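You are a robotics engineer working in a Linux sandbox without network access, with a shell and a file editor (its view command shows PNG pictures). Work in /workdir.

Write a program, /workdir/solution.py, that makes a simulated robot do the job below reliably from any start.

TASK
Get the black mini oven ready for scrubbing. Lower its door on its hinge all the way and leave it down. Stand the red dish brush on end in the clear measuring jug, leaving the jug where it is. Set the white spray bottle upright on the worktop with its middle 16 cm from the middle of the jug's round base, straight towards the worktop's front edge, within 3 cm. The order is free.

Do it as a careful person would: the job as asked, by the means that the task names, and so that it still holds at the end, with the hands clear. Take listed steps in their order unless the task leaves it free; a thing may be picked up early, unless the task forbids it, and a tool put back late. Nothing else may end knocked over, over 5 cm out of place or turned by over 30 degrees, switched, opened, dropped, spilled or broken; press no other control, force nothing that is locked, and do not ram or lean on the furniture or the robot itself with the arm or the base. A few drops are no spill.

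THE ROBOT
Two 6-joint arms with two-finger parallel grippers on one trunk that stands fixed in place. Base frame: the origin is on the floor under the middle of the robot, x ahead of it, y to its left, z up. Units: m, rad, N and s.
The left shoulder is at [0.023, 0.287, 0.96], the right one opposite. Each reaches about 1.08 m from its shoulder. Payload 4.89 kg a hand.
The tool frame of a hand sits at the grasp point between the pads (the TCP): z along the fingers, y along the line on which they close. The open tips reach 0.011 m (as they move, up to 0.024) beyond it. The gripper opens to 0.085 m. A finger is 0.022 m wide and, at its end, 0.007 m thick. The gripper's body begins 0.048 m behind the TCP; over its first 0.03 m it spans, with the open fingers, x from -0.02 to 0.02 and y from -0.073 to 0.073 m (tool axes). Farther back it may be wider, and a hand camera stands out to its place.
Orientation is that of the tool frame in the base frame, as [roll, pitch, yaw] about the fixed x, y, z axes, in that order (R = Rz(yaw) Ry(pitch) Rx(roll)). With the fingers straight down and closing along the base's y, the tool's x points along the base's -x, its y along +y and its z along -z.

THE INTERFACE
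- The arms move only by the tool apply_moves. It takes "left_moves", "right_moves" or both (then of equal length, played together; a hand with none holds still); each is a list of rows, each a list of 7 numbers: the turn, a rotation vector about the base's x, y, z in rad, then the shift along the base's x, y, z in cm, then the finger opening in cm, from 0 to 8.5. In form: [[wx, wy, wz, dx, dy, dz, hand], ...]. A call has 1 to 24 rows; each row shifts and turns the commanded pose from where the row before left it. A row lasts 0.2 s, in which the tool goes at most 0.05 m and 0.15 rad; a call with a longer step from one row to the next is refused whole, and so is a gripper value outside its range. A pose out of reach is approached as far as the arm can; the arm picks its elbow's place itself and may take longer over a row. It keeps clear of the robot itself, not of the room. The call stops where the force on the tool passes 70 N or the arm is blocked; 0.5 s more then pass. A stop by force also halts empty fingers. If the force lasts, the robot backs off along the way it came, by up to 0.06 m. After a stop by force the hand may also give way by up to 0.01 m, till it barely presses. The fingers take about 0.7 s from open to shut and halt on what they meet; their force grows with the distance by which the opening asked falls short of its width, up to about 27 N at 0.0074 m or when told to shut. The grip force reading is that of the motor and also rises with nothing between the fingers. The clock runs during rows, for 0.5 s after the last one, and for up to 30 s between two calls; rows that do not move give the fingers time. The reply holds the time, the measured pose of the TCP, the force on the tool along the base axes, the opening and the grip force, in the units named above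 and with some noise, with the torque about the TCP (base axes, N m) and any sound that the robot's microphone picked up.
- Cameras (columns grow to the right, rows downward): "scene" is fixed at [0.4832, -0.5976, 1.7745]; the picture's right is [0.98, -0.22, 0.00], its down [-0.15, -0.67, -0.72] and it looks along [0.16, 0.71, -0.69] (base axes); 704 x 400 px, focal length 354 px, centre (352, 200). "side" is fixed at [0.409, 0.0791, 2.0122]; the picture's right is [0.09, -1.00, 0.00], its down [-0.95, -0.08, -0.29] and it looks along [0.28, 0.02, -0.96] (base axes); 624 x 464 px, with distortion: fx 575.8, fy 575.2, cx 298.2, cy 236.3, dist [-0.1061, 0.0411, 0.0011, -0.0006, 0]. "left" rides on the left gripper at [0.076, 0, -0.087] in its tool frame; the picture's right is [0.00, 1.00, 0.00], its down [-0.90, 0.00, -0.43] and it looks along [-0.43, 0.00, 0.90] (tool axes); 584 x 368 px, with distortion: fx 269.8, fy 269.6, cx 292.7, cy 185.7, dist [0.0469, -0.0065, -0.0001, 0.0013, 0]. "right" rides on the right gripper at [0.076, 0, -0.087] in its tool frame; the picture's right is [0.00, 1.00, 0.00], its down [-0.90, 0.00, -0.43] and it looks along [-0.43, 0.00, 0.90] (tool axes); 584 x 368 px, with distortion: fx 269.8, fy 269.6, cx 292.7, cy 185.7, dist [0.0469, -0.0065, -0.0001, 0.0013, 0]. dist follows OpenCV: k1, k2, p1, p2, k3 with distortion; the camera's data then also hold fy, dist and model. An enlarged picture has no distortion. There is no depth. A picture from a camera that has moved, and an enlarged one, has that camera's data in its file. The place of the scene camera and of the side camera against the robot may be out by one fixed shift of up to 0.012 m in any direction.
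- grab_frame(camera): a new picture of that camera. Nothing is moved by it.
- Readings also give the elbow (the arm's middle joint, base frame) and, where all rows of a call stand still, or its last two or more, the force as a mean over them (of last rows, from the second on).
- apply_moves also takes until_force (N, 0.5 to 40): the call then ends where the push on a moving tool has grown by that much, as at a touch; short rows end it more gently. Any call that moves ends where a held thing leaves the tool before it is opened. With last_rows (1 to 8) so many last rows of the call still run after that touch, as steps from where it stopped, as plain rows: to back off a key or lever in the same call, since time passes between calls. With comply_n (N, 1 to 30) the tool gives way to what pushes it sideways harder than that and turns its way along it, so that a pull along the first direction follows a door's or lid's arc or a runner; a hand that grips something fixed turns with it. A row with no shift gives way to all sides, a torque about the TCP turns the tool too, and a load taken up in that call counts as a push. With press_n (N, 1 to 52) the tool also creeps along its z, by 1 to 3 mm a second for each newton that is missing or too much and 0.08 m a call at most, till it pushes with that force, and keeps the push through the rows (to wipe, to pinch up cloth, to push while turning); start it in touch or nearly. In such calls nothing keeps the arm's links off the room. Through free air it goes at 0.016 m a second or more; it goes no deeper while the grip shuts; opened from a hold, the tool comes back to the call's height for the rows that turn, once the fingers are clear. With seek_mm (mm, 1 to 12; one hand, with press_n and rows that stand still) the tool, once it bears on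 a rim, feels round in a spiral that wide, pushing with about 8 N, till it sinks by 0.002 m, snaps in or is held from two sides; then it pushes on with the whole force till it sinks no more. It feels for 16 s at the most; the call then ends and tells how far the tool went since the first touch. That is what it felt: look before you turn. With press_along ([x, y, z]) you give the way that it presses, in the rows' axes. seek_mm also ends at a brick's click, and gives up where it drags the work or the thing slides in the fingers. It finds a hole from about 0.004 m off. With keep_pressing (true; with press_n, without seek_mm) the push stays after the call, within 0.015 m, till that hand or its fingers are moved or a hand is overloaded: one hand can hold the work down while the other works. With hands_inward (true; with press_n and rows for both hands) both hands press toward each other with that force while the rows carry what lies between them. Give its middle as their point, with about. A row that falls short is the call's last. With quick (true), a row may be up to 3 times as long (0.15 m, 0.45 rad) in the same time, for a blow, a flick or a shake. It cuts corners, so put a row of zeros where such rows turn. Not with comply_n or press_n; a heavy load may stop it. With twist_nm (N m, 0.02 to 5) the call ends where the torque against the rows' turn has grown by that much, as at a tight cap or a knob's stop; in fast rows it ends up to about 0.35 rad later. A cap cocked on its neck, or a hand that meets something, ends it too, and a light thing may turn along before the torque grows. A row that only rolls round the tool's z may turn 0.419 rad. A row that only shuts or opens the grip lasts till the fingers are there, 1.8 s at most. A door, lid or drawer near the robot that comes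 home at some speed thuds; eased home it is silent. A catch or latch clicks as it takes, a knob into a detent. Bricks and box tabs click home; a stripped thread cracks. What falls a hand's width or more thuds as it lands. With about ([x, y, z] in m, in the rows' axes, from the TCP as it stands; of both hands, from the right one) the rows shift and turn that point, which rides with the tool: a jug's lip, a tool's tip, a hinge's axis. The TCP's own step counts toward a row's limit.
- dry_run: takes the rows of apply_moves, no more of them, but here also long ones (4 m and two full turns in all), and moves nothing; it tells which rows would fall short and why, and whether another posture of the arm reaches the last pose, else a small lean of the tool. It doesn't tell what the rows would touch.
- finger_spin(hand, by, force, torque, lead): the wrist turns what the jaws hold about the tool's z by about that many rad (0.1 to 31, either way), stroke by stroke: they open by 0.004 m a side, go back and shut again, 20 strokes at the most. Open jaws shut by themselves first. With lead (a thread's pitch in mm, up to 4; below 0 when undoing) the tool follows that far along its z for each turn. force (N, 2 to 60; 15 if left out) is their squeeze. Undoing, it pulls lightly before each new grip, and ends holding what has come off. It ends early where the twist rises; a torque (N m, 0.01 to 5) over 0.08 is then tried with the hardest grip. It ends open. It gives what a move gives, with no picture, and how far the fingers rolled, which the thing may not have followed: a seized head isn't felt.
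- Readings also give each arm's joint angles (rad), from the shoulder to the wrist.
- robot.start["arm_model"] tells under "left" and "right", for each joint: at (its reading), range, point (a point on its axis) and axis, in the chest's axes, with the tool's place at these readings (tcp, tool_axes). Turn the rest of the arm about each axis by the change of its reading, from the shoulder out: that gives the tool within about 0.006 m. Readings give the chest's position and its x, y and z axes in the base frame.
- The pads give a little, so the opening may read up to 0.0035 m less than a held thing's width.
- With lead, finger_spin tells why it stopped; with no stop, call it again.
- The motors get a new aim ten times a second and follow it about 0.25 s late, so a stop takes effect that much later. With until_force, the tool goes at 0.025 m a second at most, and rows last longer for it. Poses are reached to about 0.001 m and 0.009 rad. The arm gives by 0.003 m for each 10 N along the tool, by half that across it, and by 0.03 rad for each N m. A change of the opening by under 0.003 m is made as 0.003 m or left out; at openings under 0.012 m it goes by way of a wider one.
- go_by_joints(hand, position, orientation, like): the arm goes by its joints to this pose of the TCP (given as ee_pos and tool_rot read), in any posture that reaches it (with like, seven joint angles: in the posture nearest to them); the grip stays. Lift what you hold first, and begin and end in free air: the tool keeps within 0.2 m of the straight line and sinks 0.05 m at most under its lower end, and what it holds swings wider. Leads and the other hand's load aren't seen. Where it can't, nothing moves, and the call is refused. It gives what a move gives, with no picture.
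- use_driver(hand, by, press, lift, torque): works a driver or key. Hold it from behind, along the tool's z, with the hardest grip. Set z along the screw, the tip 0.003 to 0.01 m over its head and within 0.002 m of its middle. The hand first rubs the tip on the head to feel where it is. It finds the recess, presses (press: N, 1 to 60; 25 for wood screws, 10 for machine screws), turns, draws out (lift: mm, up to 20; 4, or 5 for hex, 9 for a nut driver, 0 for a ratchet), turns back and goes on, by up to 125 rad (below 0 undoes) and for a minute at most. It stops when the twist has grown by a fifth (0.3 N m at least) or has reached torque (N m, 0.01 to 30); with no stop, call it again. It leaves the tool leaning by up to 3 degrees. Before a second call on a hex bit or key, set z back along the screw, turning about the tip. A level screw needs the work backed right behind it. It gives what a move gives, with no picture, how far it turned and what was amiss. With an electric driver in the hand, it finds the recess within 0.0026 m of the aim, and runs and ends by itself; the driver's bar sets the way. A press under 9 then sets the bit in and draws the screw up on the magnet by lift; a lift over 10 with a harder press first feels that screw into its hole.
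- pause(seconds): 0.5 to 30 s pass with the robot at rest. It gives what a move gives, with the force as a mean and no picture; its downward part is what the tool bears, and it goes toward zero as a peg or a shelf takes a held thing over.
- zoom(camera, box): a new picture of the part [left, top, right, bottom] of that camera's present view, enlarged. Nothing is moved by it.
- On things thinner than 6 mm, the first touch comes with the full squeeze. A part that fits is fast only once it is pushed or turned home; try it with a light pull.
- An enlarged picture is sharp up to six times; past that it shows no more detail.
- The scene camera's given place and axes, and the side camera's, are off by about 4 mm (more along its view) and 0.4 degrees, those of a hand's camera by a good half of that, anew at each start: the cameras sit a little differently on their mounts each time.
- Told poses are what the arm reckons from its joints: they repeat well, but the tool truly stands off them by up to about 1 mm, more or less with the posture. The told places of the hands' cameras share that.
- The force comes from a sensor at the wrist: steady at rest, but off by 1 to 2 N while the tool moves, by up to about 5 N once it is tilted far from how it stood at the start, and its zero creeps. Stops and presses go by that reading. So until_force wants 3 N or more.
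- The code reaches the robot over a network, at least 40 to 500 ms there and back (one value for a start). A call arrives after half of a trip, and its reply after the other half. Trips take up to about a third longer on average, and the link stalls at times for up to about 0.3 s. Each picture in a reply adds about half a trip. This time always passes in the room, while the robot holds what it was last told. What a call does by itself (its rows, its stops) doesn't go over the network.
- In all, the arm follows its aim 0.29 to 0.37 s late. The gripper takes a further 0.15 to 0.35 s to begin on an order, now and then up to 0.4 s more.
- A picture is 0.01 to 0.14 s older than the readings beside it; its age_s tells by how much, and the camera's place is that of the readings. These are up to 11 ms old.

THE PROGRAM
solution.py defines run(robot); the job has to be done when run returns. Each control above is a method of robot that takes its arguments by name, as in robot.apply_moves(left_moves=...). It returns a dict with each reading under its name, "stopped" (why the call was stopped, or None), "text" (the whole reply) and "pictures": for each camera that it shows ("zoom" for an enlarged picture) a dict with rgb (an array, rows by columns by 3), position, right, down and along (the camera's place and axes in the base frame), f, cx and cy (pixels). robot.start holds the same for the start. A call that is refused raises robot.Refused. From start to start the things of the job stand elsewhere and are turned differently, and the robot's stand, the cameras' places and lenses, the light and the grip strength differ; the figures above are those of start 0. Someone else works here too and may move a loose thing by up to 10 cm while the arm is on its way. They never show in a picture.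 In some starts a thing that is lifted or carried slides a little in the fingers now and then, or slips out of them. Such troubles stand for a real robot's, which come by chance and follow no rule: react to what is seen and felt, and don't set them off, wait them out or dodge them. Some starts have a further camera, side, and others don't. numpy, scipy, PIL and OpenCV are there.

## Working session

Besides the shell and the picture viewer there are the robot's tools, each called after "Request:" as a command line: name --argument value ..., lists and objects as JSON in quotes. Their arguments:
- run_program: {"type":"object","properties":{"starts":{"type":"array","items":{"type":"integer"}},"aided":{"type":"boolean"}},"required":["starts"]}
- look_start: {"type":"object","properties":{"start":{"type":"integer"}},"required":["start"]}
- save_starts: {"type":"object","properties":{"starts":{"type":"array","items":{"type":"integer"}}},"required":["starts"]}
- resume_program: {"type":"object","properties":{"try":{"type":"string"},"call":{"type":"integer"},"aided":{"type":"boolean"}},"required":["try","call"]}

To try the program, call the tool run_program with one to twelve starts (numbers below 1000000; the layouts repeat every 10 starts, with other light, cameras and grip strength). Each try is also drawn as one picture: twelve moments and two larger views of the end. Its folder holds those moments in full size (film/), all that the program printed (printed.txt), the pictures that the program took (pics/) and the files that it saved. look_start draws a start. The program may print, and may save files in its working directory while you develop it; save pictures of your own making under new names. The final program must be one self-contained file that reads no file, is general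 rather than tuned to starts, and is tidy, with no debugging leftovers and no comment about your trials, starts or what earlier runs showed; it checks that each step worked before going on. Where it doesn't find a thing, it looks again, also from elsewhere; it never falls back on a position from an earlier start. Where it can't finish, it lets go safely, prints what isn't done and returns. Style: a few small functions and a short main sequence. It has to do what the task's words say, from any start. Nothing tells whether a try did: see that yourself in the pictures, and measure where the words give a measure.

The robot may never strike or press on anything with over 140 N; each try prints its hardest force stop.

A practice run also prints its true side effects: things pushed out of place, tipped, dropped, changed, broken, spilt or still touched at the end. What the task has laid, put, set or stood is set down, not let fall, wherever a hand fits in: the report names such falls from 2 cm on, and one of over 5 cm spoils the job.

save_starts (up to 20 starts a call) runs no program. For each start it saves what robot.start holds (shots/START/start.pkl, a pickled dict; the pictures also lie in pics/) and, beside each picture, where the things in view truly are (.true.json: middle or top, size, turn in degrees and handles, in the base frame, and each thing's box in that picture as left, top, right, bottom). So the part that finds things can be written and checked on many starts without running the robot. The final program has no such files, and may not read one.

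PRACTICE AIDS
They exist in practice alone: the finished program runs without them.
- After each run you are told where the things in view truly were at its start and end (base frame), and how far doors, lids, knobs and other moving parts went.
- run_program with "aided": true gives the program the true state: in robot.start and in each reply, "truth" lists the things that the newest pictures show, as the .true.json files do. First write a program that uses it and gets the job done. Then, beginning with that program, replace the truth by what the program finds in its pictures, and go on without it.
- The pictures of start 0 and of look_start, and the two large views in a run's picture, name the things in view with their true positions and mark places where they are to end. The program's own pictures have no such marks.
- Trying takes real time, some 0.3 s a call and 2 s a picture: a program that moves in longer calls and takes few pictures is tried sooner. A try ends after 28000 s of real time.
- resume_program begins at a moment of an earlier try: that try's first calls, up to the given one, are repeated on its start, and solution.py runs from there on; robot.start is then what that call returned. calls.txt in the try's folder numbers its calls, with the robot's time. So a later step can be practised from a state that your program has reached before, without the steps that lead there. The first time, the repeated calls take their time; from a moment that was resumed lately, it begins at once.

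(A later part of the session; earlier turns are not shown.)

View /workdir/tmp/s.png

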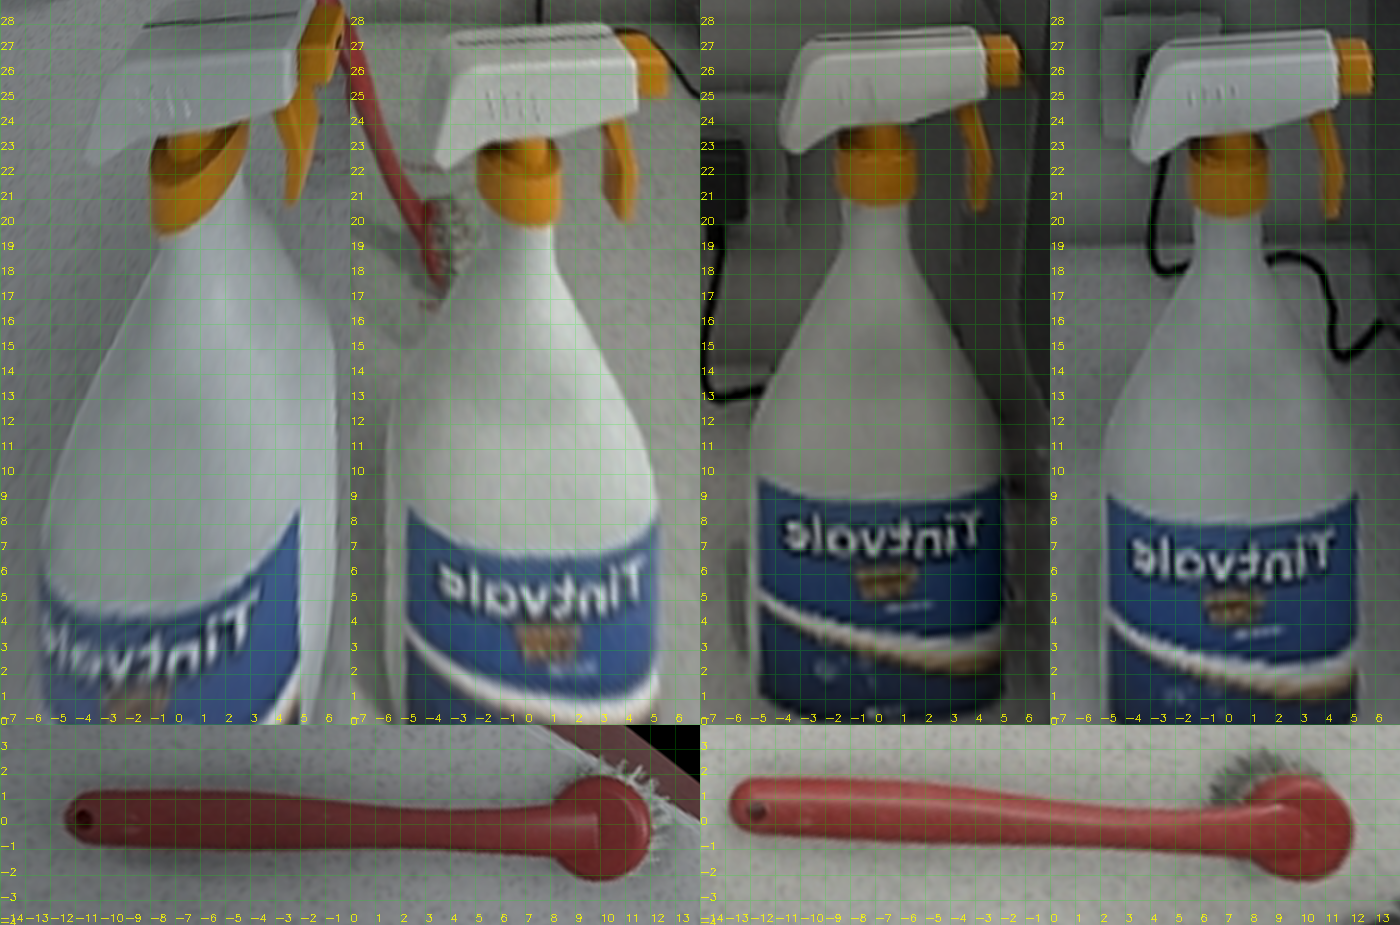

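```bash
cd /workdir; ls; cat src/a_base.py; cat src/params.py
```

```text
build.sh
mkexp.sh
old
pics
runs
shots
solution.py
src
start0
tmp
"""Get the mini oven ready: brush into the jug, bottle in front of the jug, oven door down.

Things are found by matching their shapes against the pictures. Moves are planned against a
model of the kitchen and both arms. Poses are 4 x 4 matrices in the robot's base frame.
"""
from itertools import product

import cv2
import numpy as np
from scipy.spatial.transform import Rotation

X, Y, Z = np.eye(3)
WORKTOP = 0.91


class Trouble(Exception):
    """A step did not work out."""


# ---------------------------------------------------------------- poses

def shift(offset):
    offset = np.asarray(offset, float)
    pose = np.tile(np.eye(4), offset.shape[:-1] + (1, 1))
    pose[..., :3, 3] = offset
    return pose


def spin(rotvec):
    rotvec = np.asarray(rotvec, float)
    pose = np.tile(np.eye(4), rotvec.shape[:-1] + (1, 1))
    matrices = Rotation.from_rotvec(rotvec.reshape(-1, 3)).as_matrix()
    pose[..., :3, :3] = matrices.reshape(rotvec.shape + (3,))
    return pose


def turn(axis, degrees):
    return spin(np.radians(degrees)[..., None] * axis)


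def about(point, change):
    return shift(point) @ change @ shift(-np.asarray(point))


def place(pose):
    return pose[..., :3, 3]


def carry(pose, points):
    """Points given in the frame of a pose, in the base frame."""
    return np.asarray(points) @ np.swapaxes(pose[..., :3, :3], -1, -2) + place(pose)[..., None, :]


def norm(vectors):
    return np.sqrt((vectors * vectors).sum(-1))


def unit(vectors):
    return vectors / (norm(vectors)[..., None] + 1e-12)


def difference(start, end):
    """The turn, as a rotation vector, and the shift from one pose to another."""
    matrices = end[..., :3, :3] @ np.swapaxes(start[..., :3, :3], -1, -2)
    rotvec = Rotation.from_matrix(matrices.reshape(-1, 3, 3)).as_rotvec()
    return rotvec.reshape(matrices.shape[:-1]), place(end) - place(start)


def between(start, end, shares):
    """Poses at these shares of the straight way; they form the last axis before the matrix."""
    rotvec, step = difference(start, end)
    shares = np.asarray(shares)[..., None]
    poses = spin(shares * rotvec[..., None, :]) @ start[..., None, :, :]
    poses[..., :3, 3] = place(start)[..., None, :] + shares * step[..., None, :]
    return poses


def pointing(heading, dip, roll=0.0):
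    """Fingers along a compass heading, dipping below the level, with the camera underneath."""
    return turn(Z, heading) @ turn(Y, 90.0 + dip) @ turn(Z, roll)


def backed(pose, distance):
    return pose @ shift([0, 0, -distance])


def withdrawn(pose, distance):
    """Backed off on the level."""
    return shift(-distance * unit(pose[..., :3, 2] * [1, 1, 0])) @ pose


def raised(pose, height):
    return shift([0, 0, height]) @ pose


def apart(start, end, lever=0.15):
    """How far two poses differ, with the turn counted at the end of a lever."""
    rotvec, step = difference(start, end)
    return norm(step) + lever * norm(rotvec)


def heading_of(pose):
    return np.degrees(np.arctan2(pose[1, 0], pose[0, 0]))


def grid(*axes):
    """All combinations of the values, one column for each axis."""
    return np.array(list(product(*axes)), float).T


# ---------------------------------------------------------------- shapes

def chain(start, end, radius, count):
    """Balls (x, y, z, radius) in a row."""
    centres = np.linspace(start, end, count, axis=-2)
    return np.concatenate([centres, np.full(centres.shape[:-1] + (1,), radius)], -1)


def moved(pose, balls):
    centres = carry(pose, balls[:, :3])
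    return np.concatenate([centres, np.broadcast_to(balls[:, 3:], centres.shape[:-1] + (1,))], -1)


# The kitchen's frame lies on the floor under the middle of the door's hinge, x towards the wall.
FRONT_EDGE = -0.23
HINGE = np.array([0.0, 0.0, 0.932])
BAR = np.array([-0.044, 0.0425, 1.148])
BAR_HALF_LENGTH, BAR_RADIUS = 0.12, 0.006
DOOR_DOWN = 82.7
WORKTOP_BOX = ((FRONT_EDGE, -2, 0), (1, 3, WORKTOP))
OVEN_BOX = ((-0.008, -0.217, 0), (0.33, 0.217, 1.178))
KITCHEN_BOXES = [
    OVEN_BOX,
    ((-0.03, -0.21, 0.97), (0, -0.155, 1.13)),       # its dials
    ((-0.255, -2, 0), (1, -0.35, 0.87)),             # drawer handles
    ((0.33, -2, 0), (1, 3, 3)),                      # back wall with its socket
    ((-1, -2, 0), (1, -1.01, 3)),                    # end wall
    ((-0.01, -2, 1.465), (1, 3, 3)),                 # wall cupboards with their handles
    ((0.05, -1.01, 0), (0.33, -0.72, 1.02)),         # fruit bowl
    ((-0.16, 0.27, 0), (0.33, 1, 1.03)),             # mortar and dishes
]
DOOR_BOX = ((-0.008, -0.142, 0.932), (0.014, 0.217, 1.174))
BAR_BOX = ((-0.051, -0.08, 1.14), (0, 0.165, 1.156))
STAND_BOXES = [((-0.2, -0.56, 0), (0.18, 0.56, 0.80)), ((-0.07, -0.03, 0), (0.01, 0.03, 1.7))]

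# The brush lies along x with its head ahead and its bristles down; the frame is its middle.
BRUSH = np.array([
    [-0.115, 0, -0.012, 0.0105], [-0.095, 0, -0.010, 0.0115], [-0.075, 0, -0.008, 0.0118],
    [-0.055, 0, -0.006, 0.0118], [-0.035, 0, -0.004, 0.0112], [-0.015, 0, -0.002, 0.0100],
    [0.005, 0, 0.001, 0.0088], [0.025, 0, 0.004, 0.0082], [0.045, 0, 0.007, 0.0082],
    [0.065, 0, 0.010, 0.0088], [0.100, 0, 0.000, 0.0195], [0.112, 0, 0.010, 0.0095],
    [0.118, 0, -0.012, 0.007], [0.082, 0, -0.012, 0.007], [0.100, 0.018, -0.012, 0.007], [0.100, -0.018, -0.012, 0.007],
    [0.100, 0.013, 0.010, 0.008], [0.100, -0.013, 0.010, 0.008]])
BRUSH_HEAD = np.array([0.100, 0, 0.002])
BRUSH_REST = 0.0195

# The bottle's frame is the middle of its base, with the nozzle towards x.
BOTTLE = np.vstack(
    [chain((-0.024, 0, z), (0.024, 0, z), 0.029, 3) for z in (0.029, 0.068, 0.107)]
    + [chain((-0.042, y, 0.01), (0.042, y, 0.01), 0.01, 3) for y in (-0.016, 0.016)]
    + [chain((-0.011, 0, 0.138), (0.011, 0, 0.138), 0.025, 2),
       chain((0, 0, 0.165), (0, 0, 0.22), 0.018, 3),
       chain((-0.026, 0, 0.252), (0.044, 0, 0.254), 0.019, 4),
       [[0.041, 0, 0.21, 0.012]]])
SPRAYER_BOXES = [((-0.041, -0.015, 0.23), (0.059, 0.015, 0.27)), ((0.033, -0.007, 0.198), (0.047, 0.007, 0.24))]
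BOTTLE_NECK = np.array([0.0, 0.0, 0.195])
BOTTLE_GOAL = 0.16
BALLS = {"brush": BRUSH, "bottle": BOTTLE}

# The jug's frame is the middle of its base, with the handle towards x.
JUG_HEIGHT, JUG_BASE_RADIUS, JUG_RIM_RADIUS = 0.145, 0.050, 0.060
JUG_HANDLE_BOX = ((-0.072, -0.014, 0.03), (0.104, 0.014, JUG_HEIGHT))

BRUSH_STATIONS = [(-0.125, 0, -0.013, 0.002, 0.002), (-0.119, 0, -0.0125, 0.008, 0.005), (-0.10, 0, -0.0105, 0.0105, 0.007), (-0.07, 0, -0.0075, 0.0118, 0.008),
    (-0.04, 0, -0.0045, 0.0112, 0.0075), (0, 0, 0, 0.009, 0.006), (0.04, 0, 0.006, 0.008, 0.006), (0.075, 0, 0.011, 0.010, 0.006),
    (0.088, 0, 0.012, 0.018, 0.007), (0.10, 0, 0.012, 0.021, 0.007), (0.113, 0, 0.012, 0.017, 0.007), (0.121, 0, 0.012, 0.002, 0.002)]
LABEL_STATIONS = [(0, 0, 0.01, 0.052, 0.029), (0, 0, 0.098, 0.052, 0.029)]
LABEL_HALF = 0.044
COLLAR_STATIONS = [(0, 0, 0.209, 0.0165, 0.0165), (0, 0, 0.227, 0.0165, 0.0165), (0, 0, 0.229, 0.01, 0.01), (0, 0, 0.239, 0.01, 0.01)]
TRIGGER_STATIONS = [(0.042, 0, 0.2, 0.003, 0.006), (0.038, 0, 0.22, 0.004, 0.007), (0.032, 0, 0.245, 0.004, 0.007)]
NOZZLE_STATIONS = [(0.045, 0, 0.258, 0.009, 0.009), (0.058, 0, 0.258, 0.009, 0.009), (0.059, 0, 0.258, 0, 0)]
```

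```bash
cd /workdir; cat src/b_plan.py
```

```text
# ---------------------------------------------------------------- the arms and the room

UPPER_ARM, FOREARM, WRIST_OFFSET, WRIST_LINK, TOOL_LENGTH = 0.425, 0.392, 0.134, 0.100, 0.242


def gripper_balls(opening):
    half = opening / 2
    tip = 0.023 - 0.012 * (opening / 0.085) ** 3
    elbow = 0.053 + 0.16 * opening
    finger = np.array([
        [0.005, half + 0.005, tip - 0.006, 0.006], [0.004, half + 0.007, tip - 0.021, 0.007],
        [0.004, half + 0.018, tip - 0.050, 0.012], [0.0, half / 2 + 0.012 + elbow / 2, tip - 0.072, 0.013],
        [0.0, elbow, tip - 0.094, 0.013]])
    mirrored = [finger * [x, y, 1, 1] for x, y in product((1, -1), repeat=2)]
    body = [[0, -0.018, -0.072, 0.026], [0, 0.018, -0.072, 0.026], [-0.042, 0, -0.102, 0.024],
            [0.082, 0, -0.100, 0.022], [0.05, 0, -0.118, 0.012]]
    return np.unique(np.vstack(mirrored + [body, chain((0, 0, -0.125), (0, 0, -0.265), 0.044, 5)]) + 0.0, axis=0)


def wrist_axes(base, poses):
    """The wrist's place, the level direction of the arm's plane, and the direction of the wrist link."""
    wrist = place(poses) - TOOL_LENGTH * poses[..., :3, 2]
    out = wrist - base
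    radius = np.maximum(norm(out[..., :2]), WRIST_OFFSET)
    heading = np.arctan2(out[..., 1], out[..., 0]) + np.sign(base[1]) * np.arcsin(WRIST_OFFSET / radius)
    ahead = np.cos(heading)[..., None] * X + np.sin(heading)[..., None] * Y
    return wrist, ahead, np.cross(poses[..., :3, 2], np.cross(Z, ahead))


def wrist_roll(base, poses):
    link = wrist_axes(base, poses)[2]
    return np.arctan2((link * poses[..., :3, 1]).sum(-1), -(link * poses[..., :3, 0]).sum(-1))


def arm_balls(base, poses):
    """Balls round the upper arm and round the rest of the arm, and whether the poses are in reach."""
    wrist, ahead, link = wrist_axes(base, poses)
    bend, link = norm(link), unit(link)
    knee = wrist - WRIST_LINK * link
    far, high = ((knee - base) * ahead).sum(-1), knee[..., 2] - base[2]
    span = np.hypot(far, high)
    cosine = (UPPER_ARM ** 2 + span ** 2 - FOREARM ** 2) / (2 * UPPER_ARM * span)
    lift = np.arctan2(high, far) + np.arccos(np.clip(cosine, -1, 1))
    elbow = base + UPPER_ARM * (np.cos(lift)[..., None] * ahead + np.sin(lift)[..., None] * Z)
    pitch = (np.arctan2(far - UPPER_ARM * np.cos(lift), high - UPPER_ARM * np.sin(lift)) % (2 * np.pi)
             + np.arctan2(link[..., 2], (link * ahead).sum(-1)))
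    reached = ((span > 0.19) & (span < 0.802) & (bend > 0.35) & (pitch > -0.3) & (pitch < 4.65)
               & (abs(wrist_roll(base, poses)) < 3.01))
    aside = np.sign(base[1]) * np.cross(ahead, Z)
    foot = np.broadcast_to(base, aside.shape)
    upper = [chain(foot + 0.14 * aside, elbow + 0.14 * aside, 0.064, 7), chain(foot, foot - 0.08 * Z, 0.07, 2)]
    lower = [chain(elbow, knee - 0.127 * aside, 0.055, 7), chain(knee - 0.15 * aside, knee - 0.06 * aside, 0.046, 2),
             chain(knee - 0.025 * link, knee + 0.04 * link, 0.046, 2)]
    return np.concatenate(upper, -2), np.concatenate(lower, -2), reached


def ball_gap(balls, others):
    """The least gap between two sets of balls."""
    a, b = balls[..., :3], others[..., :3]
    squares = (a * a).sum(-1)[..., None] + (b * b).sum(-1)[..., None, :] - 2 * a @ np.swapaxes(b, -1, -2)
    return (np.sqrt(abs(squares)) - balls[..., 3:] - others[..., None, :, 3]).min((-1, -2))


def box_gap(balls, frame, boxes):
    """The least gap between balls and boxes that are given by two corners in a frame."""
    local = np.moveaxis((balls[..., :3] - place(frame)) @ frame[:3, :3], -1, 0).astype(np.float32, order="C")
    gap = np.inf
    for low, high in boxes:
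        x, y, z = (np.maximum(lo - axis, axis - hi) for lo, hi, axis in zip(low, high, local))
        outside = np.sqrt(np.maximum(x, 0) ** 2 + np.maximum(y, 0) ** 2 + np.maximum(z, 0) ** 2)
        gap = np.minimum(gap, outside + np.minimum(np.maximum(np.maximum(x, y), z), 0))
    return (gap - balls[..., 3]).min(-1)


def jug_gap(balls, jug):
    beside = norm(balls[..., :2] - place(jug)[:2]) - JUG_RIM_RADIUS
    above = balls[..., 2] - WORKTOP - JUG_HEIGHT
    body = np.hypot(np.maximum(beside, 0), np.maximum(above, 0)) + np.minimum(np.maximum(beside, above), 0)
    return np.minimum((body - balls[..., 3]).min(-1), box_gap(balls, jug, [JUG_HANDLE_BOX]))


def door_pose(kitchen, angle):
    return kitchen @ about(HINGE, turn(Y, -np.asarray(angle, float)))


class Room:
    """What is known of the kitchen: its pose, the angle of the door and the poses of the things."""

    def __init__(self):
        self.kitchen = None
        self.door = 0.0
        self.things = {}

    def gap(self, balls, ignore=()):
        gap = box_gap(balls, self.kitchen, KITCHEN_BOXES + [WORKTOP_BOX] * ("worktop" not in ignore))
        if "door" not in ignore:
            gap = np.minimum(gap, box_gap(balls, door_pose(self.kitchen, self.door), [DOOR_BOX, BAR_BOX]))
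        for name, pose in self.things.items():
            if name not in ignore:
                found = jug_gap(balls, pose) if name == "jug" else ball_gap(balls, moved(pose, BALLS[name]))
                gap = np.minimum(gap, found)
        return gap

    def local(self, points):
        return (points - place(self.kitchen)) @ self.kitchen[:3, :3]

    def point(self, *local):
        return carry(self.kitchen, [local])[0]


class Hand:
    """One arm: its readings, its straight moves, and routes that keep clear of everything."""

    def __init__(self, robot, side, room):
        self.robot, self.side, self.room = robot, side, room
        self.base = np.add(robot.start["chest position"], robot.start["arm_model"][side]["point"][0])
        self.other = None
        self.opening = 0.085
        self.held = None     # the name of the thing in the hand
        self.grip = None     # its pose in the tool's frame
        self.note(robot.start)

    def note(self, reply):
        rotvec = Rotation.from_euler("xyz", reply[f"{self.side}_tool_rot"]).as_rotvec()
        self.pose = shift(reply[f"{self.side}_ee_pos"]) @ spin(rotvec)
        self.gap = reply[f"{self.side}_finger_gap"]
        self.force = np.array(reply[f"{self.side}_ft_force"])
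        return reply

    def play(self, rows, **options):
        reply = self.note(self.robot.apply_moves(**{f"{self.side}_moves": rows}, **options))
        log("move", self.side, place(self.pose), "gap", self.gap, "F", self.force, str(reply["stopped"])[:110], sounds(reply))
        return reply["stopped"]

    def move(self, *poses, step=0.04, **options):
        """Go straight through these poses. Returns why the arm stopped early, or None."""
        rows = []
        for last, pose in zip((self.pose, *poses), poses):
            rotvec, offset = difference(last, pose)
            count = int(np.ceil(max(norm(offset) / step, norm(rotvec) / min(0.14, 5 * step), 1e-6)))
            rows += [[*(rotvec / count).tolist(), *(100 * offset / count).tolist(), 100 * self.opening]] * count
        for first in range(0, len(rows), 24):
            stopped = self.play(rows[first:first + 24], **options)
            if stopped:
                return stopped
        return None

    def reach(self, *poses, **options):
        """Go straight through these poses, which must work."""
        stopped = self.move(*poses, **options)
        if stopped or apart(self.pose, poses[-1]) > 0.015:
            raise Trouble(f"the {self.side} arm did not get there: {stopped or 'out of reach'}")

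    def fingers(self, opening):
        self.opening = opening
        self.play([[0] * 6 + [100 * opening]] * 3)

    def balls(self):
        upper, lower, _ = arm_balls(self.base, self.pose)
        return np.vstack([upper, lower, moved(self.pose, gripper_balls(self.gap))])

    def clearance(self, poses, opening, ignore=()):
        """How far the arm stays from everything in these poses; negative where out of reach."""
        upper, lower, reached = arm_balls(self.base, poses)
        gripper = gripper_balls(opening)
        hand = moved(poses, gripper)
        outer = np.concatenate([lower, hand], -2)
        whole = np.concatenate([upper, outer], -2)
        palm = np.concatenate([lower, hand[..., gripper[:, 3] > 0.015, :]], -2)
        gap = np.minimum.reduce([
            self.room.gap(whole, ignore), box_gap(palm, self.room.kitchen, [WORKTOP_BOX]),
            ball_gap(whole, self.other.balls()) - 0.02, box_gap(outer, np.eye(4), STAND_BOXES) - 0.01,
            ball_gap(hand, upper) - 0.01, ball_gap(hand[..., gripper[:, 3] < 0.03, :], lower[..., :7, :])])
        return np.where(reached, gap, np.minimum(gap, 0) - 0.05)

    def risks(self, poses):
        """The clearance of arm and load in these poses, and a cost for where a load would fall."""
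        gaps = self.clearance(poses, max(self.opening, self.gap))
        if not self.held:
            return gaps, 0.0
        load = moved(poses @ self.grip, BALLS[self.held])
        height = (load[..., 2] - load[..., 3]).min(-1) - WORKTOP
        inward = self.room.local(load[..., :3].mean(-2))[..., 0] - FRONT_EDGE
        gaps = np.minimum.reduce([gaps, 2 * height - 0.03, self.room.gap(load, ("worktop",)),
                                  ball_gap(load, self.other.balls()) - 0.02])
        return gaps, 12 * height.clip(0) + 60 * (0.1 - inward).clip(0)

    def judge(self, ways):
        """The cost and the least clearance of ways that are given by their corner poses."""
        poses = between(ways[:, :-1], ways[:, 1:], np.linspace(0, 1, 16))
        gaps, costs = self.risks(poses)
        for end, gap in ((ways[0, 0], gaps[0, 0, 0]), (ways[0, -1], gaps[0, -1, -1])):
            gaps = gaps + max(0.012 - gap, 0) * (2 - norm(place(poses) - place(end)) / 0.03).clip(0, 1)
        costs = costs + 1 + 8 * ((0.04 - gaps).clip(0) / 0.03) ** 2
        least = gaps.min((1, 2))
        return (apart(ways[:, :-1], ways[:, 1:]) * costs.mean(-1)).sum(-1) + 100 * (0.01 - least).clip(0), least

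    def detours(self, goal):
        """Ways to start a search from: straight, over the top, round the front, rolled either way."""
        offsets = [(0, 0, 0), (0, 0, 0.1), (0, 0, 0.2), (-0.12, 0, 0), (-0.12, 0, 0.14), (0, -0.12, 0.03)]
        rolls = (0,) if self.held else (0, -65, 65)
        return np.array([[self.pose, *between(self.pose, goal, [1 / 3, 2 / 3]), goal]] + [
            [self.pose, shift(first) @ self.pose @ turn(Z, roll), shift(second) @ goal @ turn(Z, -roll), goal]
            for first, second, roll in product(offsets, offsets, rolls)])

    def route(self, goal):
        """Corner poses of a short way to the goal that keeps clear and carries a load low."""
        ways = self.detours(goal)
        if self.judge(ways[:1])[1][0] > (0.035 if apart(self.pose, goal) > 0.05 else 0.008):
            return [goal]
        random = np.random.default_rng(0)
        twist = [0, 0, 0.8] if self.held == "bottle" else [0.4, 0.4, 0.7]
        costs, gaps = self.judge(ways)
        for scale in (1, 1, 0.6, 0.6, 0.4, 0.3, 0.2, 0.1) * 3:
            best = costs.argsort()[:8]
            tries = ways[best[random.integers(8, size=64) * (random.random(64) < 0.6)]]
            noise = scale * random.normal(size=(2, 64, 2, 3)) * random.random((2, 64, 2, 1))
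            tries[:, 1:3, :3, :3] = spin(noise[0] * twist)[..., :3, :3] @ tries[:, 1:3, :3, :3]
            tries[:, 1:3, :3, 3] += noise[1] * [0.13, 0.13, 0.09]
            ways, costs, gaps = (np.concatenate([old[best], new]) for old, new in
                                 zip((ways, costs, gaps), (tries, *self.judge(tries))))
            if scale == 0.1 and gaps[costs.argmin()] > 0.009:
                break
        log("route", self.side, "gap", gaps[costs.argmin()], "cost", costs.min(), place(ways[costs.argmin()]).ravel())
        if gaps[costs.argmin()] < 0.005:
            raise Trouble(f"there is no clear way for the {self.side} arm")
        return list(ways[costs.argmin(), 1:])

    def travel(self, goal):
        """Go to a pose by a clear route."""
        for corner in self.route(goal):
            self.reach(corner)
```

```bash
cd /workdir; cat src/d_steps.py
```

```text
# ---------------------------------------------------------------- choosing grips and goals

BRUSH_OPENING, BOTTLE_OPENING, BAR_OPENING = 0.05, 0.046, 0.04
APPROACH, CARRY_HEIGHT = 0.09, 0.04


def choose(gaps, dislike, enough=0.03):
    """Of choices with these clearances, the number of the best one, or None if all are too tight."""
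    pick = (np.minimum(gaps, enough) - dislike - (gaps < 0.005)).argmax()
    return pick if gaps[pick] >= 0.005 else None


def top_grips(thing, axis, points, tilts, leans, rolls):
    """Tool poses that reach down to points of a lying thing, with the fingers closing across its axis."""
    along = thing[:3, :3] @ axis
    grips = (shift(carry(thing, points)) @ turn(Z, np.degrees(np.arctan2(along[1], along[0])))
             @ turn(X, leans) @ pointing(180, 90 + tilts, rolls))
    tips = carry(grips, grid((-0.011, 0.011), (-0.022, 0.022), [0.023]).T)
    too_deep = (WORKTOP + 0.003 - tips[..., 2].min(-1)).clip(0)
    return grips @ shift(too_deep[:, None] / grips[:, 2, 2:3] * Z)


def grip_gaps(hand, name, grips, opening):
    """The room for closing in on a thing with these tool poses, and for lifting it."""
    poses = [backed(grips, distance) for distance in (0, 0.03, 0.06, APPROACH)] + [raised(grips, CARRY_HEIGHT)]
    return hand.clearance(np.stack(poses, 1), opening, (name, "worktop")).min(-1)


def insertions(room):
    """Ways to stand the brush in the jug (over the rim, on the floor, leaning), and their dislike."""
    jug = place(room.things["jug"])
    bottle_side = np.sign(room.local(place(room.things.get("bottle", room.kitchen)))[1] - room.local(jug)[1])
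    headings, leans = grid(range(-60, 76, 15), (0, -35, 35))
    axes = turn(Z, heading_of(room.kitchen) - 90 * bottle_side + leans)[:, :3, 1]
    upright = turn(Z, headings + 180) @ turn(Y, 90) @ shift(-BRUSH_HEAD)
    ways = [shift(jug + (height + 0.029) * Z) @ turn(axes, slant) @ upright
            for height, slant in ((JUG_HEIGHT + 0.025, 10), (0, 10), (0, 21))]
    return np.stack(ways, 1), 4e-5 * (abs(headings - 10) + abs(leans))


def insertion_gaps(hand, grip):
    """Tool poses, clearances and dislikes of the ways into the jug with the brush held so."""
    ways, dislike = insertions(hand.room)
    tools = ways @ np.linalg.inv(grip)
    poses = np.concatenate([tools, backed(tools[:, 2:], 0.07)], 1)
    return tools, hand.clearance(poses, 0.04, ("brush",)).min(-1), dislike


def plan_insertion(hand):
    tools, gaps, dislike = insertion_gaps(hand, hand.grip)
    pick = choose(gaps, dislike + 0.02 * apart(hand.pose, tools[:, 0]).clip(0, 0.12), 0.025)
    log("insertion", pick, gaps.max())
    if pick is None:
        raise Trouble("there is no room to put the brush in the jug")
    return tools[pick]


def plan_brush_grip(hand):
    """A tool pose for taking the brush, and whether it can go on into the jug when held so."""
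    brush = hand.room.things["brush"]
    spots, tilts, leans, rolls = grid((-0.083, -0.063, -0.03, 0, 0.03), (-25, 0, 15, 28, 40), (0, -12, 12, -24, 24), (0, 180))
    points = spots[:, None] * X + np.interp(spots, BRUSH[:, 0], BRUSH[:, 2])[:, None] * Z
    grips = top_grips(brush, X, points, tilts, leans, rolls)
    gaps = grip_gaps(hand, "brush", grips, BRUSH_OPENING)
    dislike = 8e-4 * abs(leans) + 1e-4 * abs(tilts - 20) + 4e-5 * rolls
    in_jug = np.zeros(len(grips))
    for i in np.flatnonzero((gaps > 0.005) & (spots < -0.05) & (tilts >= 0) & (abs(leans) < 20)):
        in_jug[i] = min(insertion_gaps(hand, np.linalg.inv(grips[i]) @ brush)[1].max(), 0.025)
    fit = in_jug > 0.008
    pick = choose(gaps, dislike - in_jug - 0.1 * fit + 0.1 * abs(spots) * ~fit)
    if pick is None:
        raise Trouble("there is no room to take the brush")
    log("brush grip", hand.side, spots[pick], tilts[pick], leans[pick], rolls[pick], gaps[pick], in_jug[pick])
    return grips[pick], fit[pick]


def bottle_grips(hand):
    """Tool poses for taking the standing bottle by its neck, with their clearances and dislikes."""
    bottle = hand.room.things["bottle"]
    headings, dips, rolls = grid(range(-60, 91, 5), (10, 15, 20, 25), (0, 180))
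    grips = backed(shift(carry(bottle, [BOTTLE_NECK])[0]) @ pointing(headings, dips, rolls), 0.007)
    poses = np.stack([backed(grips, distance) for distance in (0, 0.015, 0.03, 0.06)], 1)
    sprayer = box_gap(moved(poses, gripper_balls(BOTTLE_OPENING)), bottle, SPRAYER_BOXES).min(-1)
    dislike = 3 * (0.006 - sprayer).clip(0) + 5e-5 * abs(headings - 20) + 1e-4 * abs(dips - 20) + 4e-5 * rolls
    return grips, np.where(sprayer > 0, grip_gaps(hand, "bottle", grips, BOTTLE_OPENING), -1), dislike


def plan_bottle_grip(hand):
    grips, gaps, dislike = bottle_grips(hand)
    pick = choose(gaps, dislike)
    if pick is None:
        raise Trouble("there is no room to take the bottle")
    log("bottle grip", grid(range(-60, 91, 5), (10, 15, 20, 25), (0, 180))[:, pick], gaps[pick], dislike[pick])
    return grips[pick]


def bottle_goal(room):
    return place(room.things["jug"]) - BOTTLE_GOAL * room.kitchen[:3, 0]


def retreat(name, tools, distance=APPROACH):
    """Tool poses after letting go: level from under the bottle's sprayer, else straight back."""
    return withdrawn(tools, distance) if name == "bottle" else backed(tools, distance)


def plan_setting_down(hand, poses, dislike=0.0):
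    """Of these resting poses for the held thing, the tool poses over and at the best one."""
    tools = poses @ np.linalg.inv(hand.grip)
    way = np.stack([raised(tools, CARRY_HEIGHT), tools, retreat(hand.held, tools)], 1)
    gaps = np.minimum(hand.clearance(way, 0.06, ("worktop",)).min(-1),
                      hand.room.gap(moved(poses, BALLS[hand.held]), ("worktop",)))
    rolled = abs(wrist_roll(hand.base, tools) - wrist_roll(hand.base, hand.pose)) > 3
    pick = choose(gaps, dislike + 0.03 * apart(hand.pose, way[:, 0]) + 0.05 * rolled)
    if pick is None:
        raise Trouble(f"there is no room to set the {hand.held} down")
    log("set down", place(poses[pick]), heading_of(poses[pick]), gaps[pick])
    return way[pick]


def plan_bottle_place(hand):
    turns = heading_of(hand.pose @ hand.grip) + np.arange(-180, 180, 10.0)
    return plan_setting_down(hand, shift(bottle_goal(hand.room)) @ turn(Z, turns))


def plan_free_place(hand):
    """Tool poses for putting the held thing down on a roomy spot of the worktop."""
    room = hand.room
    xs, ys, turns = grid(np.arange(-0.14, 0.2, 0.05), np.arange(-0.8, -0.2, 0.05), range(0, 360, 30))
    height = WORKTOP + BRUSH_REST * (hand.held == "brush")
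    poses = room.kitchen @ shift(np.stack([xs, ys, 0 * xs + height], -1)) @ turn(Z, turns)
    balls = moved(poses, BALLS[hand.held])
    spare = np.minimum(room.gap(balls, ("worktop",)), room.local(balls[..., :3])[..., 0].min(-1) - FRONT_EDGE + 0.03)
    return plan_setting_down(hand, poses, (0.09 - spare).clip(0))


def door_poses(kitchen, angles, along, skew, roll):
    """Tool poses with the door's bar between the fingertips; the hand levels out as the door sinks."""
    bars = carry(door_pose(np.eye(4), angles), [BAR + along * Y])[..., 0, :]
    dips = np.interp(angles, (0, 75), (42, 13))
    return backed(kitchen @ shift(bars) @ turn(Y, dips) @ turn(Z, skew) @ pointing(0, 0, roll), 0.008)


def plan_door(hands):
    """The hand that lowers the door best, and where along the bar, how skewed and how rolled."""
    room = hands[0].room
    choices = grid((0, -0.035, 0.035, -0.07, 0.07), range(-40, 41, 10), (90, -90)).T
    angles = np.linspace(room.door, 78, 9)
    arcs = np.array([door_poses(room.kitchen, angles, *choice) for choice in choices])
    in_door = moved(np.linalg.inv(door_pose(room.kitchen, angles)) @ arcs, gripper_balls(0.02))
    poses = np.concatenate([arcs, backed(arcs[:, :1], APPROACH), withdrawn(arcs[:, -1:], 0.04)], 1)
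    gaps = np.array([hand.clearance(poses, 0.02, ("door", "worktop")).min(-1) for hand in hands])
    gaps = np.minimum(gaps, box_gap(in_door, np.eye(4), [DOOR_BOX]).min(-1) + 0.02).ravel()
    pick = choose(gaps, np.tile(0.05 * abs(choices[:, 0]) + 4e-4 * abs(choices[:, 1]), len(hands)), 0.02)
    if pick is None:
        raise Trouble("there is no room to lower the door")
    log("door plan", hands[pick // len(choices)].side, choices[pick % len(choices)], gaps[pick])
    return hands[pick // len(choices)], choices[pick % len(choices)]


def viewpoints(eyes, target):
    """Tool poses that put the hand's camera at these places, looking at the target."""
    rays = unit(target - eyes)
    poses = pointing(np.degrees(np.arctan2(rays[:, 1], rays[:, 0])), np.degrees(np.arcsin(-rays[:, 2])) + 25.5, 0 * rays[:, 0])
    return shift(eyes) @ poses @ shift([-0.076, 0, 0.087])


def look_from(hand, eye, target):
    """Bring the hand's camera as near to a place as there is room for; both are in the kitchen's frame."""
    offsets = grid((0.04, 0, -0.04, -0.08, -0.14), (0, -0.06, 0.06, -0.12, 0.12), (0.05, 0, -0.04, -0.08, -0.12)).T
    poses = viewpoints(hand.room.point(*eye) + offsets, hand.room.point(*target))
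    pick = choose(hand.clearance(poses, 0.085), 0.05 * norm(offsets), 0.04)
    log("look", hand.side, eye, None if pick is None else offsets[pick])
    if pick is None:
        raise Trouble("there is no room to look")
    hand.travel(poses[pick])
    if hand.opening < 0.085:
        hand.fingers(0.085)
```

```bash
cd /workdir; cat src/e_job.py; cat src/stub.py; cat src/dbg.py; cat build.sh
```

```text
# ---------------------------------------------------------------- handling things

WATCH_POST = (-0.27, 0.10, 1.36), (0.0, -0.45, 1.05)
OVEN_POST = (-0.33, 0.04, 1.36), (0.0, 0.04, 1.08)
SIDE_POST = (-0.36, 0.50, 1.33), (-0.05, 0.04, 1.03)
SEARCH_POSTS = [((-0.29, -0.34, 1.37), (0.03, -0.38, 0.97)), ((-0.29, -0.64, 1.37), (0.03, -0.48, 0.97)),
                ((-0.16, -0.45, 1.33), (0.18, -0.45, 0.95)), ((-0.33, -0.2, 1.37), (-0.1, -0.1, 0.91))]


def take(hand, name, tool, opening, widths):
    """Close in on a thing, looking again on the way, then grip and lift it."""
    room = hand.room
    grip = np.linalg.inv(tool) @ room.things[name]
    hand.opening = opening
    hand.travel(backed(tool, APPROACH))
    start = hand.pose
    try:
        for distance in (0.04, 0):
            if name not in observe(hand) or apart(tool @ grip, room.things[name], 0.08) > 0.025:
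                raise Trouble(f"the {name} is no longer where it was")
            tool = room.things[name] @ np.linalg.inv(grip)
            hand.reach(backed(tool, distance), step=0.012, until_force=6)
        hand.fingers(0)
        if not widths[0] < hand.gap < widths[1]:
            raise Trouble(f"the fingers missed the {name}")
    except Trouble:
        hand.fingers(opening)
        hand.move(start, step=0.012, until_force=6)
        raise
    hand.held, hand.grip = name, np.linalg.inv(hand.pose) @ room.things.pop(name)
    hand.reach(raised(hand.pose, CARRY_HEIGHT), step=0.01)


def check_load(hand):
    """Look at the held thing and the room; returns whether either has shifted."""
    before = hand.grip, dict(hand.room.things)
    if hand.gap < 0.006:
        raise Trouble(f"the {hand.held} slipped out")
    observe(hand)
    changes = [apart(pose, hand.room.things[name], 0) for name, pose in before[1].items()]
    return max(apart(before[0], hand.grip, 0.05), *changes) > 0.01


def bring(hand, plan):
    """Carry the held thing to the first pose of a plan, planning anew when something shifts."""
    check_load(hand)
    for _ in range(8):
        way = plan(hand)
        if apart(hand.pose, way[0]) < 0.012:
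            return way
        corners = [hand.pose, *hand.route(way[0])]
        for start, end in zip(corners, corners[1:]):
            if walk(hand, start, end):
                break
    raise Trouble(f"the {hand.held} does not stay put in the fingers")


def walk(hand, start, end):
    """Carry along a straight stretch in short legs; returns whether something shifted on the way."""
    legs = int(apart(start, end) / 0.16) + 1
    for pose in between(start, end, np.arange(1, legs + 1) / legs):
        hand.reach(pose, step=0.025)
        if check_load(hand):
            return True
    return False


def lower(hand, tool):
    """Go down until the held thing is borne, which should be at about this pose of the tool."""
    hand.reach(raised(tool, 0.025), step=0.02, until_force=4)
    touched = hand.move(raised(tool, -0.02), step=0.004, until_force=4)
    log("floor", place(hand.pose) - place(tool))
    if not touched or hand.gap < 0.006 or apart(hand.pose, tool) > 0.02:
        raise Trouble(f"the {hand.held} did not come to rest where it should")


def release(hand, opening):
    """Open the fingers and draw them away without dragging the thing along."""
    name = hand.held
    hand.room.things[name], hand.held = hand.pose @ hand.grip, None
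    hand.fingers(opening)
    hand.reach(retreat(name, hand.pose, 0.07), step=0.01, until_force=4)


def set_down(hand, plan):
    lower(hand, bring(hand, plan)[1])
    release(hand, 0.06)


def stand_brush(hand):
    tool, fit_for_jug = plan_brush_grip(hand)
    take(hand, "brush", tool, BRUSH_OPENING, (0.012, 0.03))
    if not fit_for_jug:
        return set_down(hand, plan_free_place)
    _, floor, leaning = bring(hand, plan_insertion)
    hand.reach(raised(floor, 0.04), step=0.015)
    lower(hand, floor)
    hand.reach(raised(leaning, hand.pose[2, 3] - floor[2, 3] + 0.001), step=0.008)
    release(hand, 0.04)


def place_bottle(hand):
    take(hand, "bottle", plan_bottle_grip(hand), BOTTLE_OPENING, (0.024, 0.04))
    set_down(hand, plan_bottle_place)


def lower_door(right):
    """Swing the door down by its bar, held loosely between the fingertips, until it is borne."""
    room, left = right.room, right.other
    look_from(left, *SIDE_POST)
    hand, choice = plan_door([left, right])
    hand.opening = BAR_OPENING
    hand.travel(backed(door_poses(room.kitchen, room.door, *choice), APPROACH))
    observe_door(hand)
    arc = door_poses(room.kitchen, np.r_[np.arange(room.door, 72, 3), 72:84], *choice)
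    try:
        hand.reach(arc[0], step=0.01, until_force=6)
        hand.fingers(0)
        if not 0.007 < hand.gap < 0.02:
            raise Trouble("the fingers missed the door's bar")
    except Trouble:
        hand.fingers(BAR_OPENING)
        hand.move(backed(hand.pose, 0.05), step=0.01)
        raise
    hand.fingers(0.018)
    hand.reach(*arc[1:-11], step=0.015)
    hand.move(*arc[-11:], step=0.005, until_force=4)
    room.door = DOOR_DOWN
    hand.move(shift(-0.03 * room.kitchen[:3, 0]) @ hand.pose, step=0.002)
    hand.move(withdrawn(hand.pose, 0.015), step=0.01)
    look_from(hand, *(SIDE_POST if hand is left else SEARCH_POSTS[0]))


def let_go(hand):
    """After a trouble: put down what is still in the hand, or note that it is gone."""
    if hand.held and hand.gap > 0.006:
        set_down(hand, plan_free_place)
    hand.held = None


# ---------------------------------------------------------------- the job

def brush_done(room):
    head = carry(room.things["brush"], [BRUSH_HEAD])[0] - place(room.things["jug"])
    return norm(head[:2]) < JUG_BASE_RADIUS and head[2] < 0.06 and room.things["brush"][2, 0] < -0.7


def bottle_done(room):
    return norm(place(room.things["bottle"]) - bottle_goal(room)) < 0.018 and room.things["bottle"][2, 2] > 0.99


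def remaining(room, seen):
    """The steps that are not seen to be done."""
    steps = [("the brush does not stand in the jug", stand_brush, {"brush", "jug"} <= seen and brush_done(room)),
             ("the bottle does not stand in its place", place_bottle, {"bottle", "jug"} <= seen and bottle_done(room)),
             ("the oven door is not down", lower_door, room.door > 78)]
    return [(words, step) for words, step, done in steps if not done]


def run(robot):
    room = Room()
    right, left = Hand(robot, "right", room), Hand(robot, "left", room)
    right.other, left.other = left, right
    find_kitchen(left, right)
    for _ in range(7):
        try:
            todo = remaining(room, survey(right))
            log("TODO", [words for words, _ in todo])
            if not todo:
                return
            todo[0][1](right)
        except Trouble as trouble:
            log("TROUBLE", trouble)
            print("trouble:", trouble)
            let_go(right)
    print("not done:", todo)


TRUTH = {}
def grab(hand, tag):
    import pickle
    r = hand.robot.grab_frame(camera=hand.side); now = {t["name"]: t for t in r.get("truth", [])}
    TRUTH.update(now)
    if "pictures" in r and hasattr(hand.robot, "__class__") and hand.robot.__class__.__name__ != "Fake":
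        c = dict(r["pictures"][hand.side]); c["png"] = cv2.imencode(".png", c.pop("rgb"))[1]
        grab.n = getattr(grab, "n", 0) + 1
        state = {h.side: dict(pose=h.pose, gap=h.gap, held=h.held, grip=h.grip) for h in (hand, hand.other)}
        pickle.dump(dict(cam=c, side=hand.side, tag=tag, truth=dict(TRUTH), fresh=list(now), hands=state, things=dict(hand.room.things), door=hand.room.door), open(f"d{grab.n:03d}_{hand.side}_{tag}.pkl", "wb"))

def adopt(hand):
    room, T = hand.room, TRUTH
    b = T["jug"]; room.things["jug"] = shift([*b["top"][:2], WORKTOP]) @ turn(Z, b["yaw"])
    b = T["dish brush"]
    if hand.held != "brush":
        if b["centre"][2] < 0.96: room.things["brush"] = shift(b["centre"]) @ turn(Z, b["yaw"])
        else:
            v = unit((np.array(b["centre"]) - place(room.things["jug"])) * [1, 1, 0]); old = room.things["brush"]
            want = -(v * 0.5 + Z * 0.866); p = spin(np.cross(old[:3, 0], want)) @ old; p[:3, 3] = b["centre"]; room.things["brush"] = p
    b = T["spray bottle"]
    if hand.held != "bottle":
        if b["tilt"] > 5: raise RuntimeError("bottle down")
        room.things["bottle"] = shift([*b["centre"][:2], WORKTOP]) @ turn(Z, b["yaw"] + 180) @ shift([-0.003, 0, 0])
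    elif hand.robot.__class__.__name__ != "Fake":
        best = None
        for s in (1, -1):
            p = turn(hand.pose[:3, 1], s * float(b["tilt"])) @ turn(Z, b["yaw"] + 180); p[:3, 3] = b["centre"]; p = p @ shift([-0.003, 0, -0.135])
            e = norm(carry(p, [[0, 0, 0.21]])[0] - carry(hand.pose, [[0, 0, 0.007]])[0])
            if best is None or e < best[0]: best = e, p
        hand.grip = np.linalg.inv(hand.pose) @ best[1]
    room.door = T["mini oven door"]["now"]
    log("  truth", [(n[:9], T[n].get("centre", T[n].get("top")), T[n].get("yaw"), T[n].get("tilt")) for n in ("dish brush", "jug", "spray bottle")], room.door)
    return {"jug", "brush", "bottle"}

def observe(hand):
    tag = "held" + hand.held if hand.held else "near"
    grab(hand.other, tag); grab(hand, tag)
    return adopt(hand)

def observe_door(hand):
    grab(hand, "bar")

def find_kitchen(left, right):
    TRUTH.update({t["name"]: t for t in left.robot.start["truth"]})
    left.reach(shift([0.36, 0.36, 1.30]) @ pointing(0, 62)); right.reach(shift([0.36, -0.12, 1.30]) @ pointing(0, 62))
    grab(left, "first"); grab(right, "first")
    left.room.kitchen = shift([*TRUTH["mini oven door"]["pivot"][:2], 0])
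    adopt(right)
    look_from(right, *SEARCH_POSTS[0])
    look_from(left, *OVEN_POST); grab(left, "oven")

def survey(right):
    left = right.other
    look_from(right, *SEARCH_POSTS[0]); grab(right, "survey0")
    if right.room.door > 50: grab(left, "side")
    look_from(left, *WATCH_POST); grab(left, "watch")
    look_from(right, *SEARCH_POSTS[1]); grab(right, "survey1")
    return adopt(right)


import time
np.set_printoptions(precision=3, suppress=True, linewidth=200)
def log(*a):
    with open("log.txt", "a") as f:
        print(*[round(float(x), 4) if isinstance(x, (float, np.floating)) else x for x in a], file=f)
def sounds(reply):
    return [l for l in reply["text"].split("\n") if l.startswith("heard")] or ""
#!/bin/sh
cd /workdir/src
case $1 in
 stub) cat a_base.py b_plan.py d_steps.py e_job.py dbg.py stub.py > ../solution.py;;
esac
```

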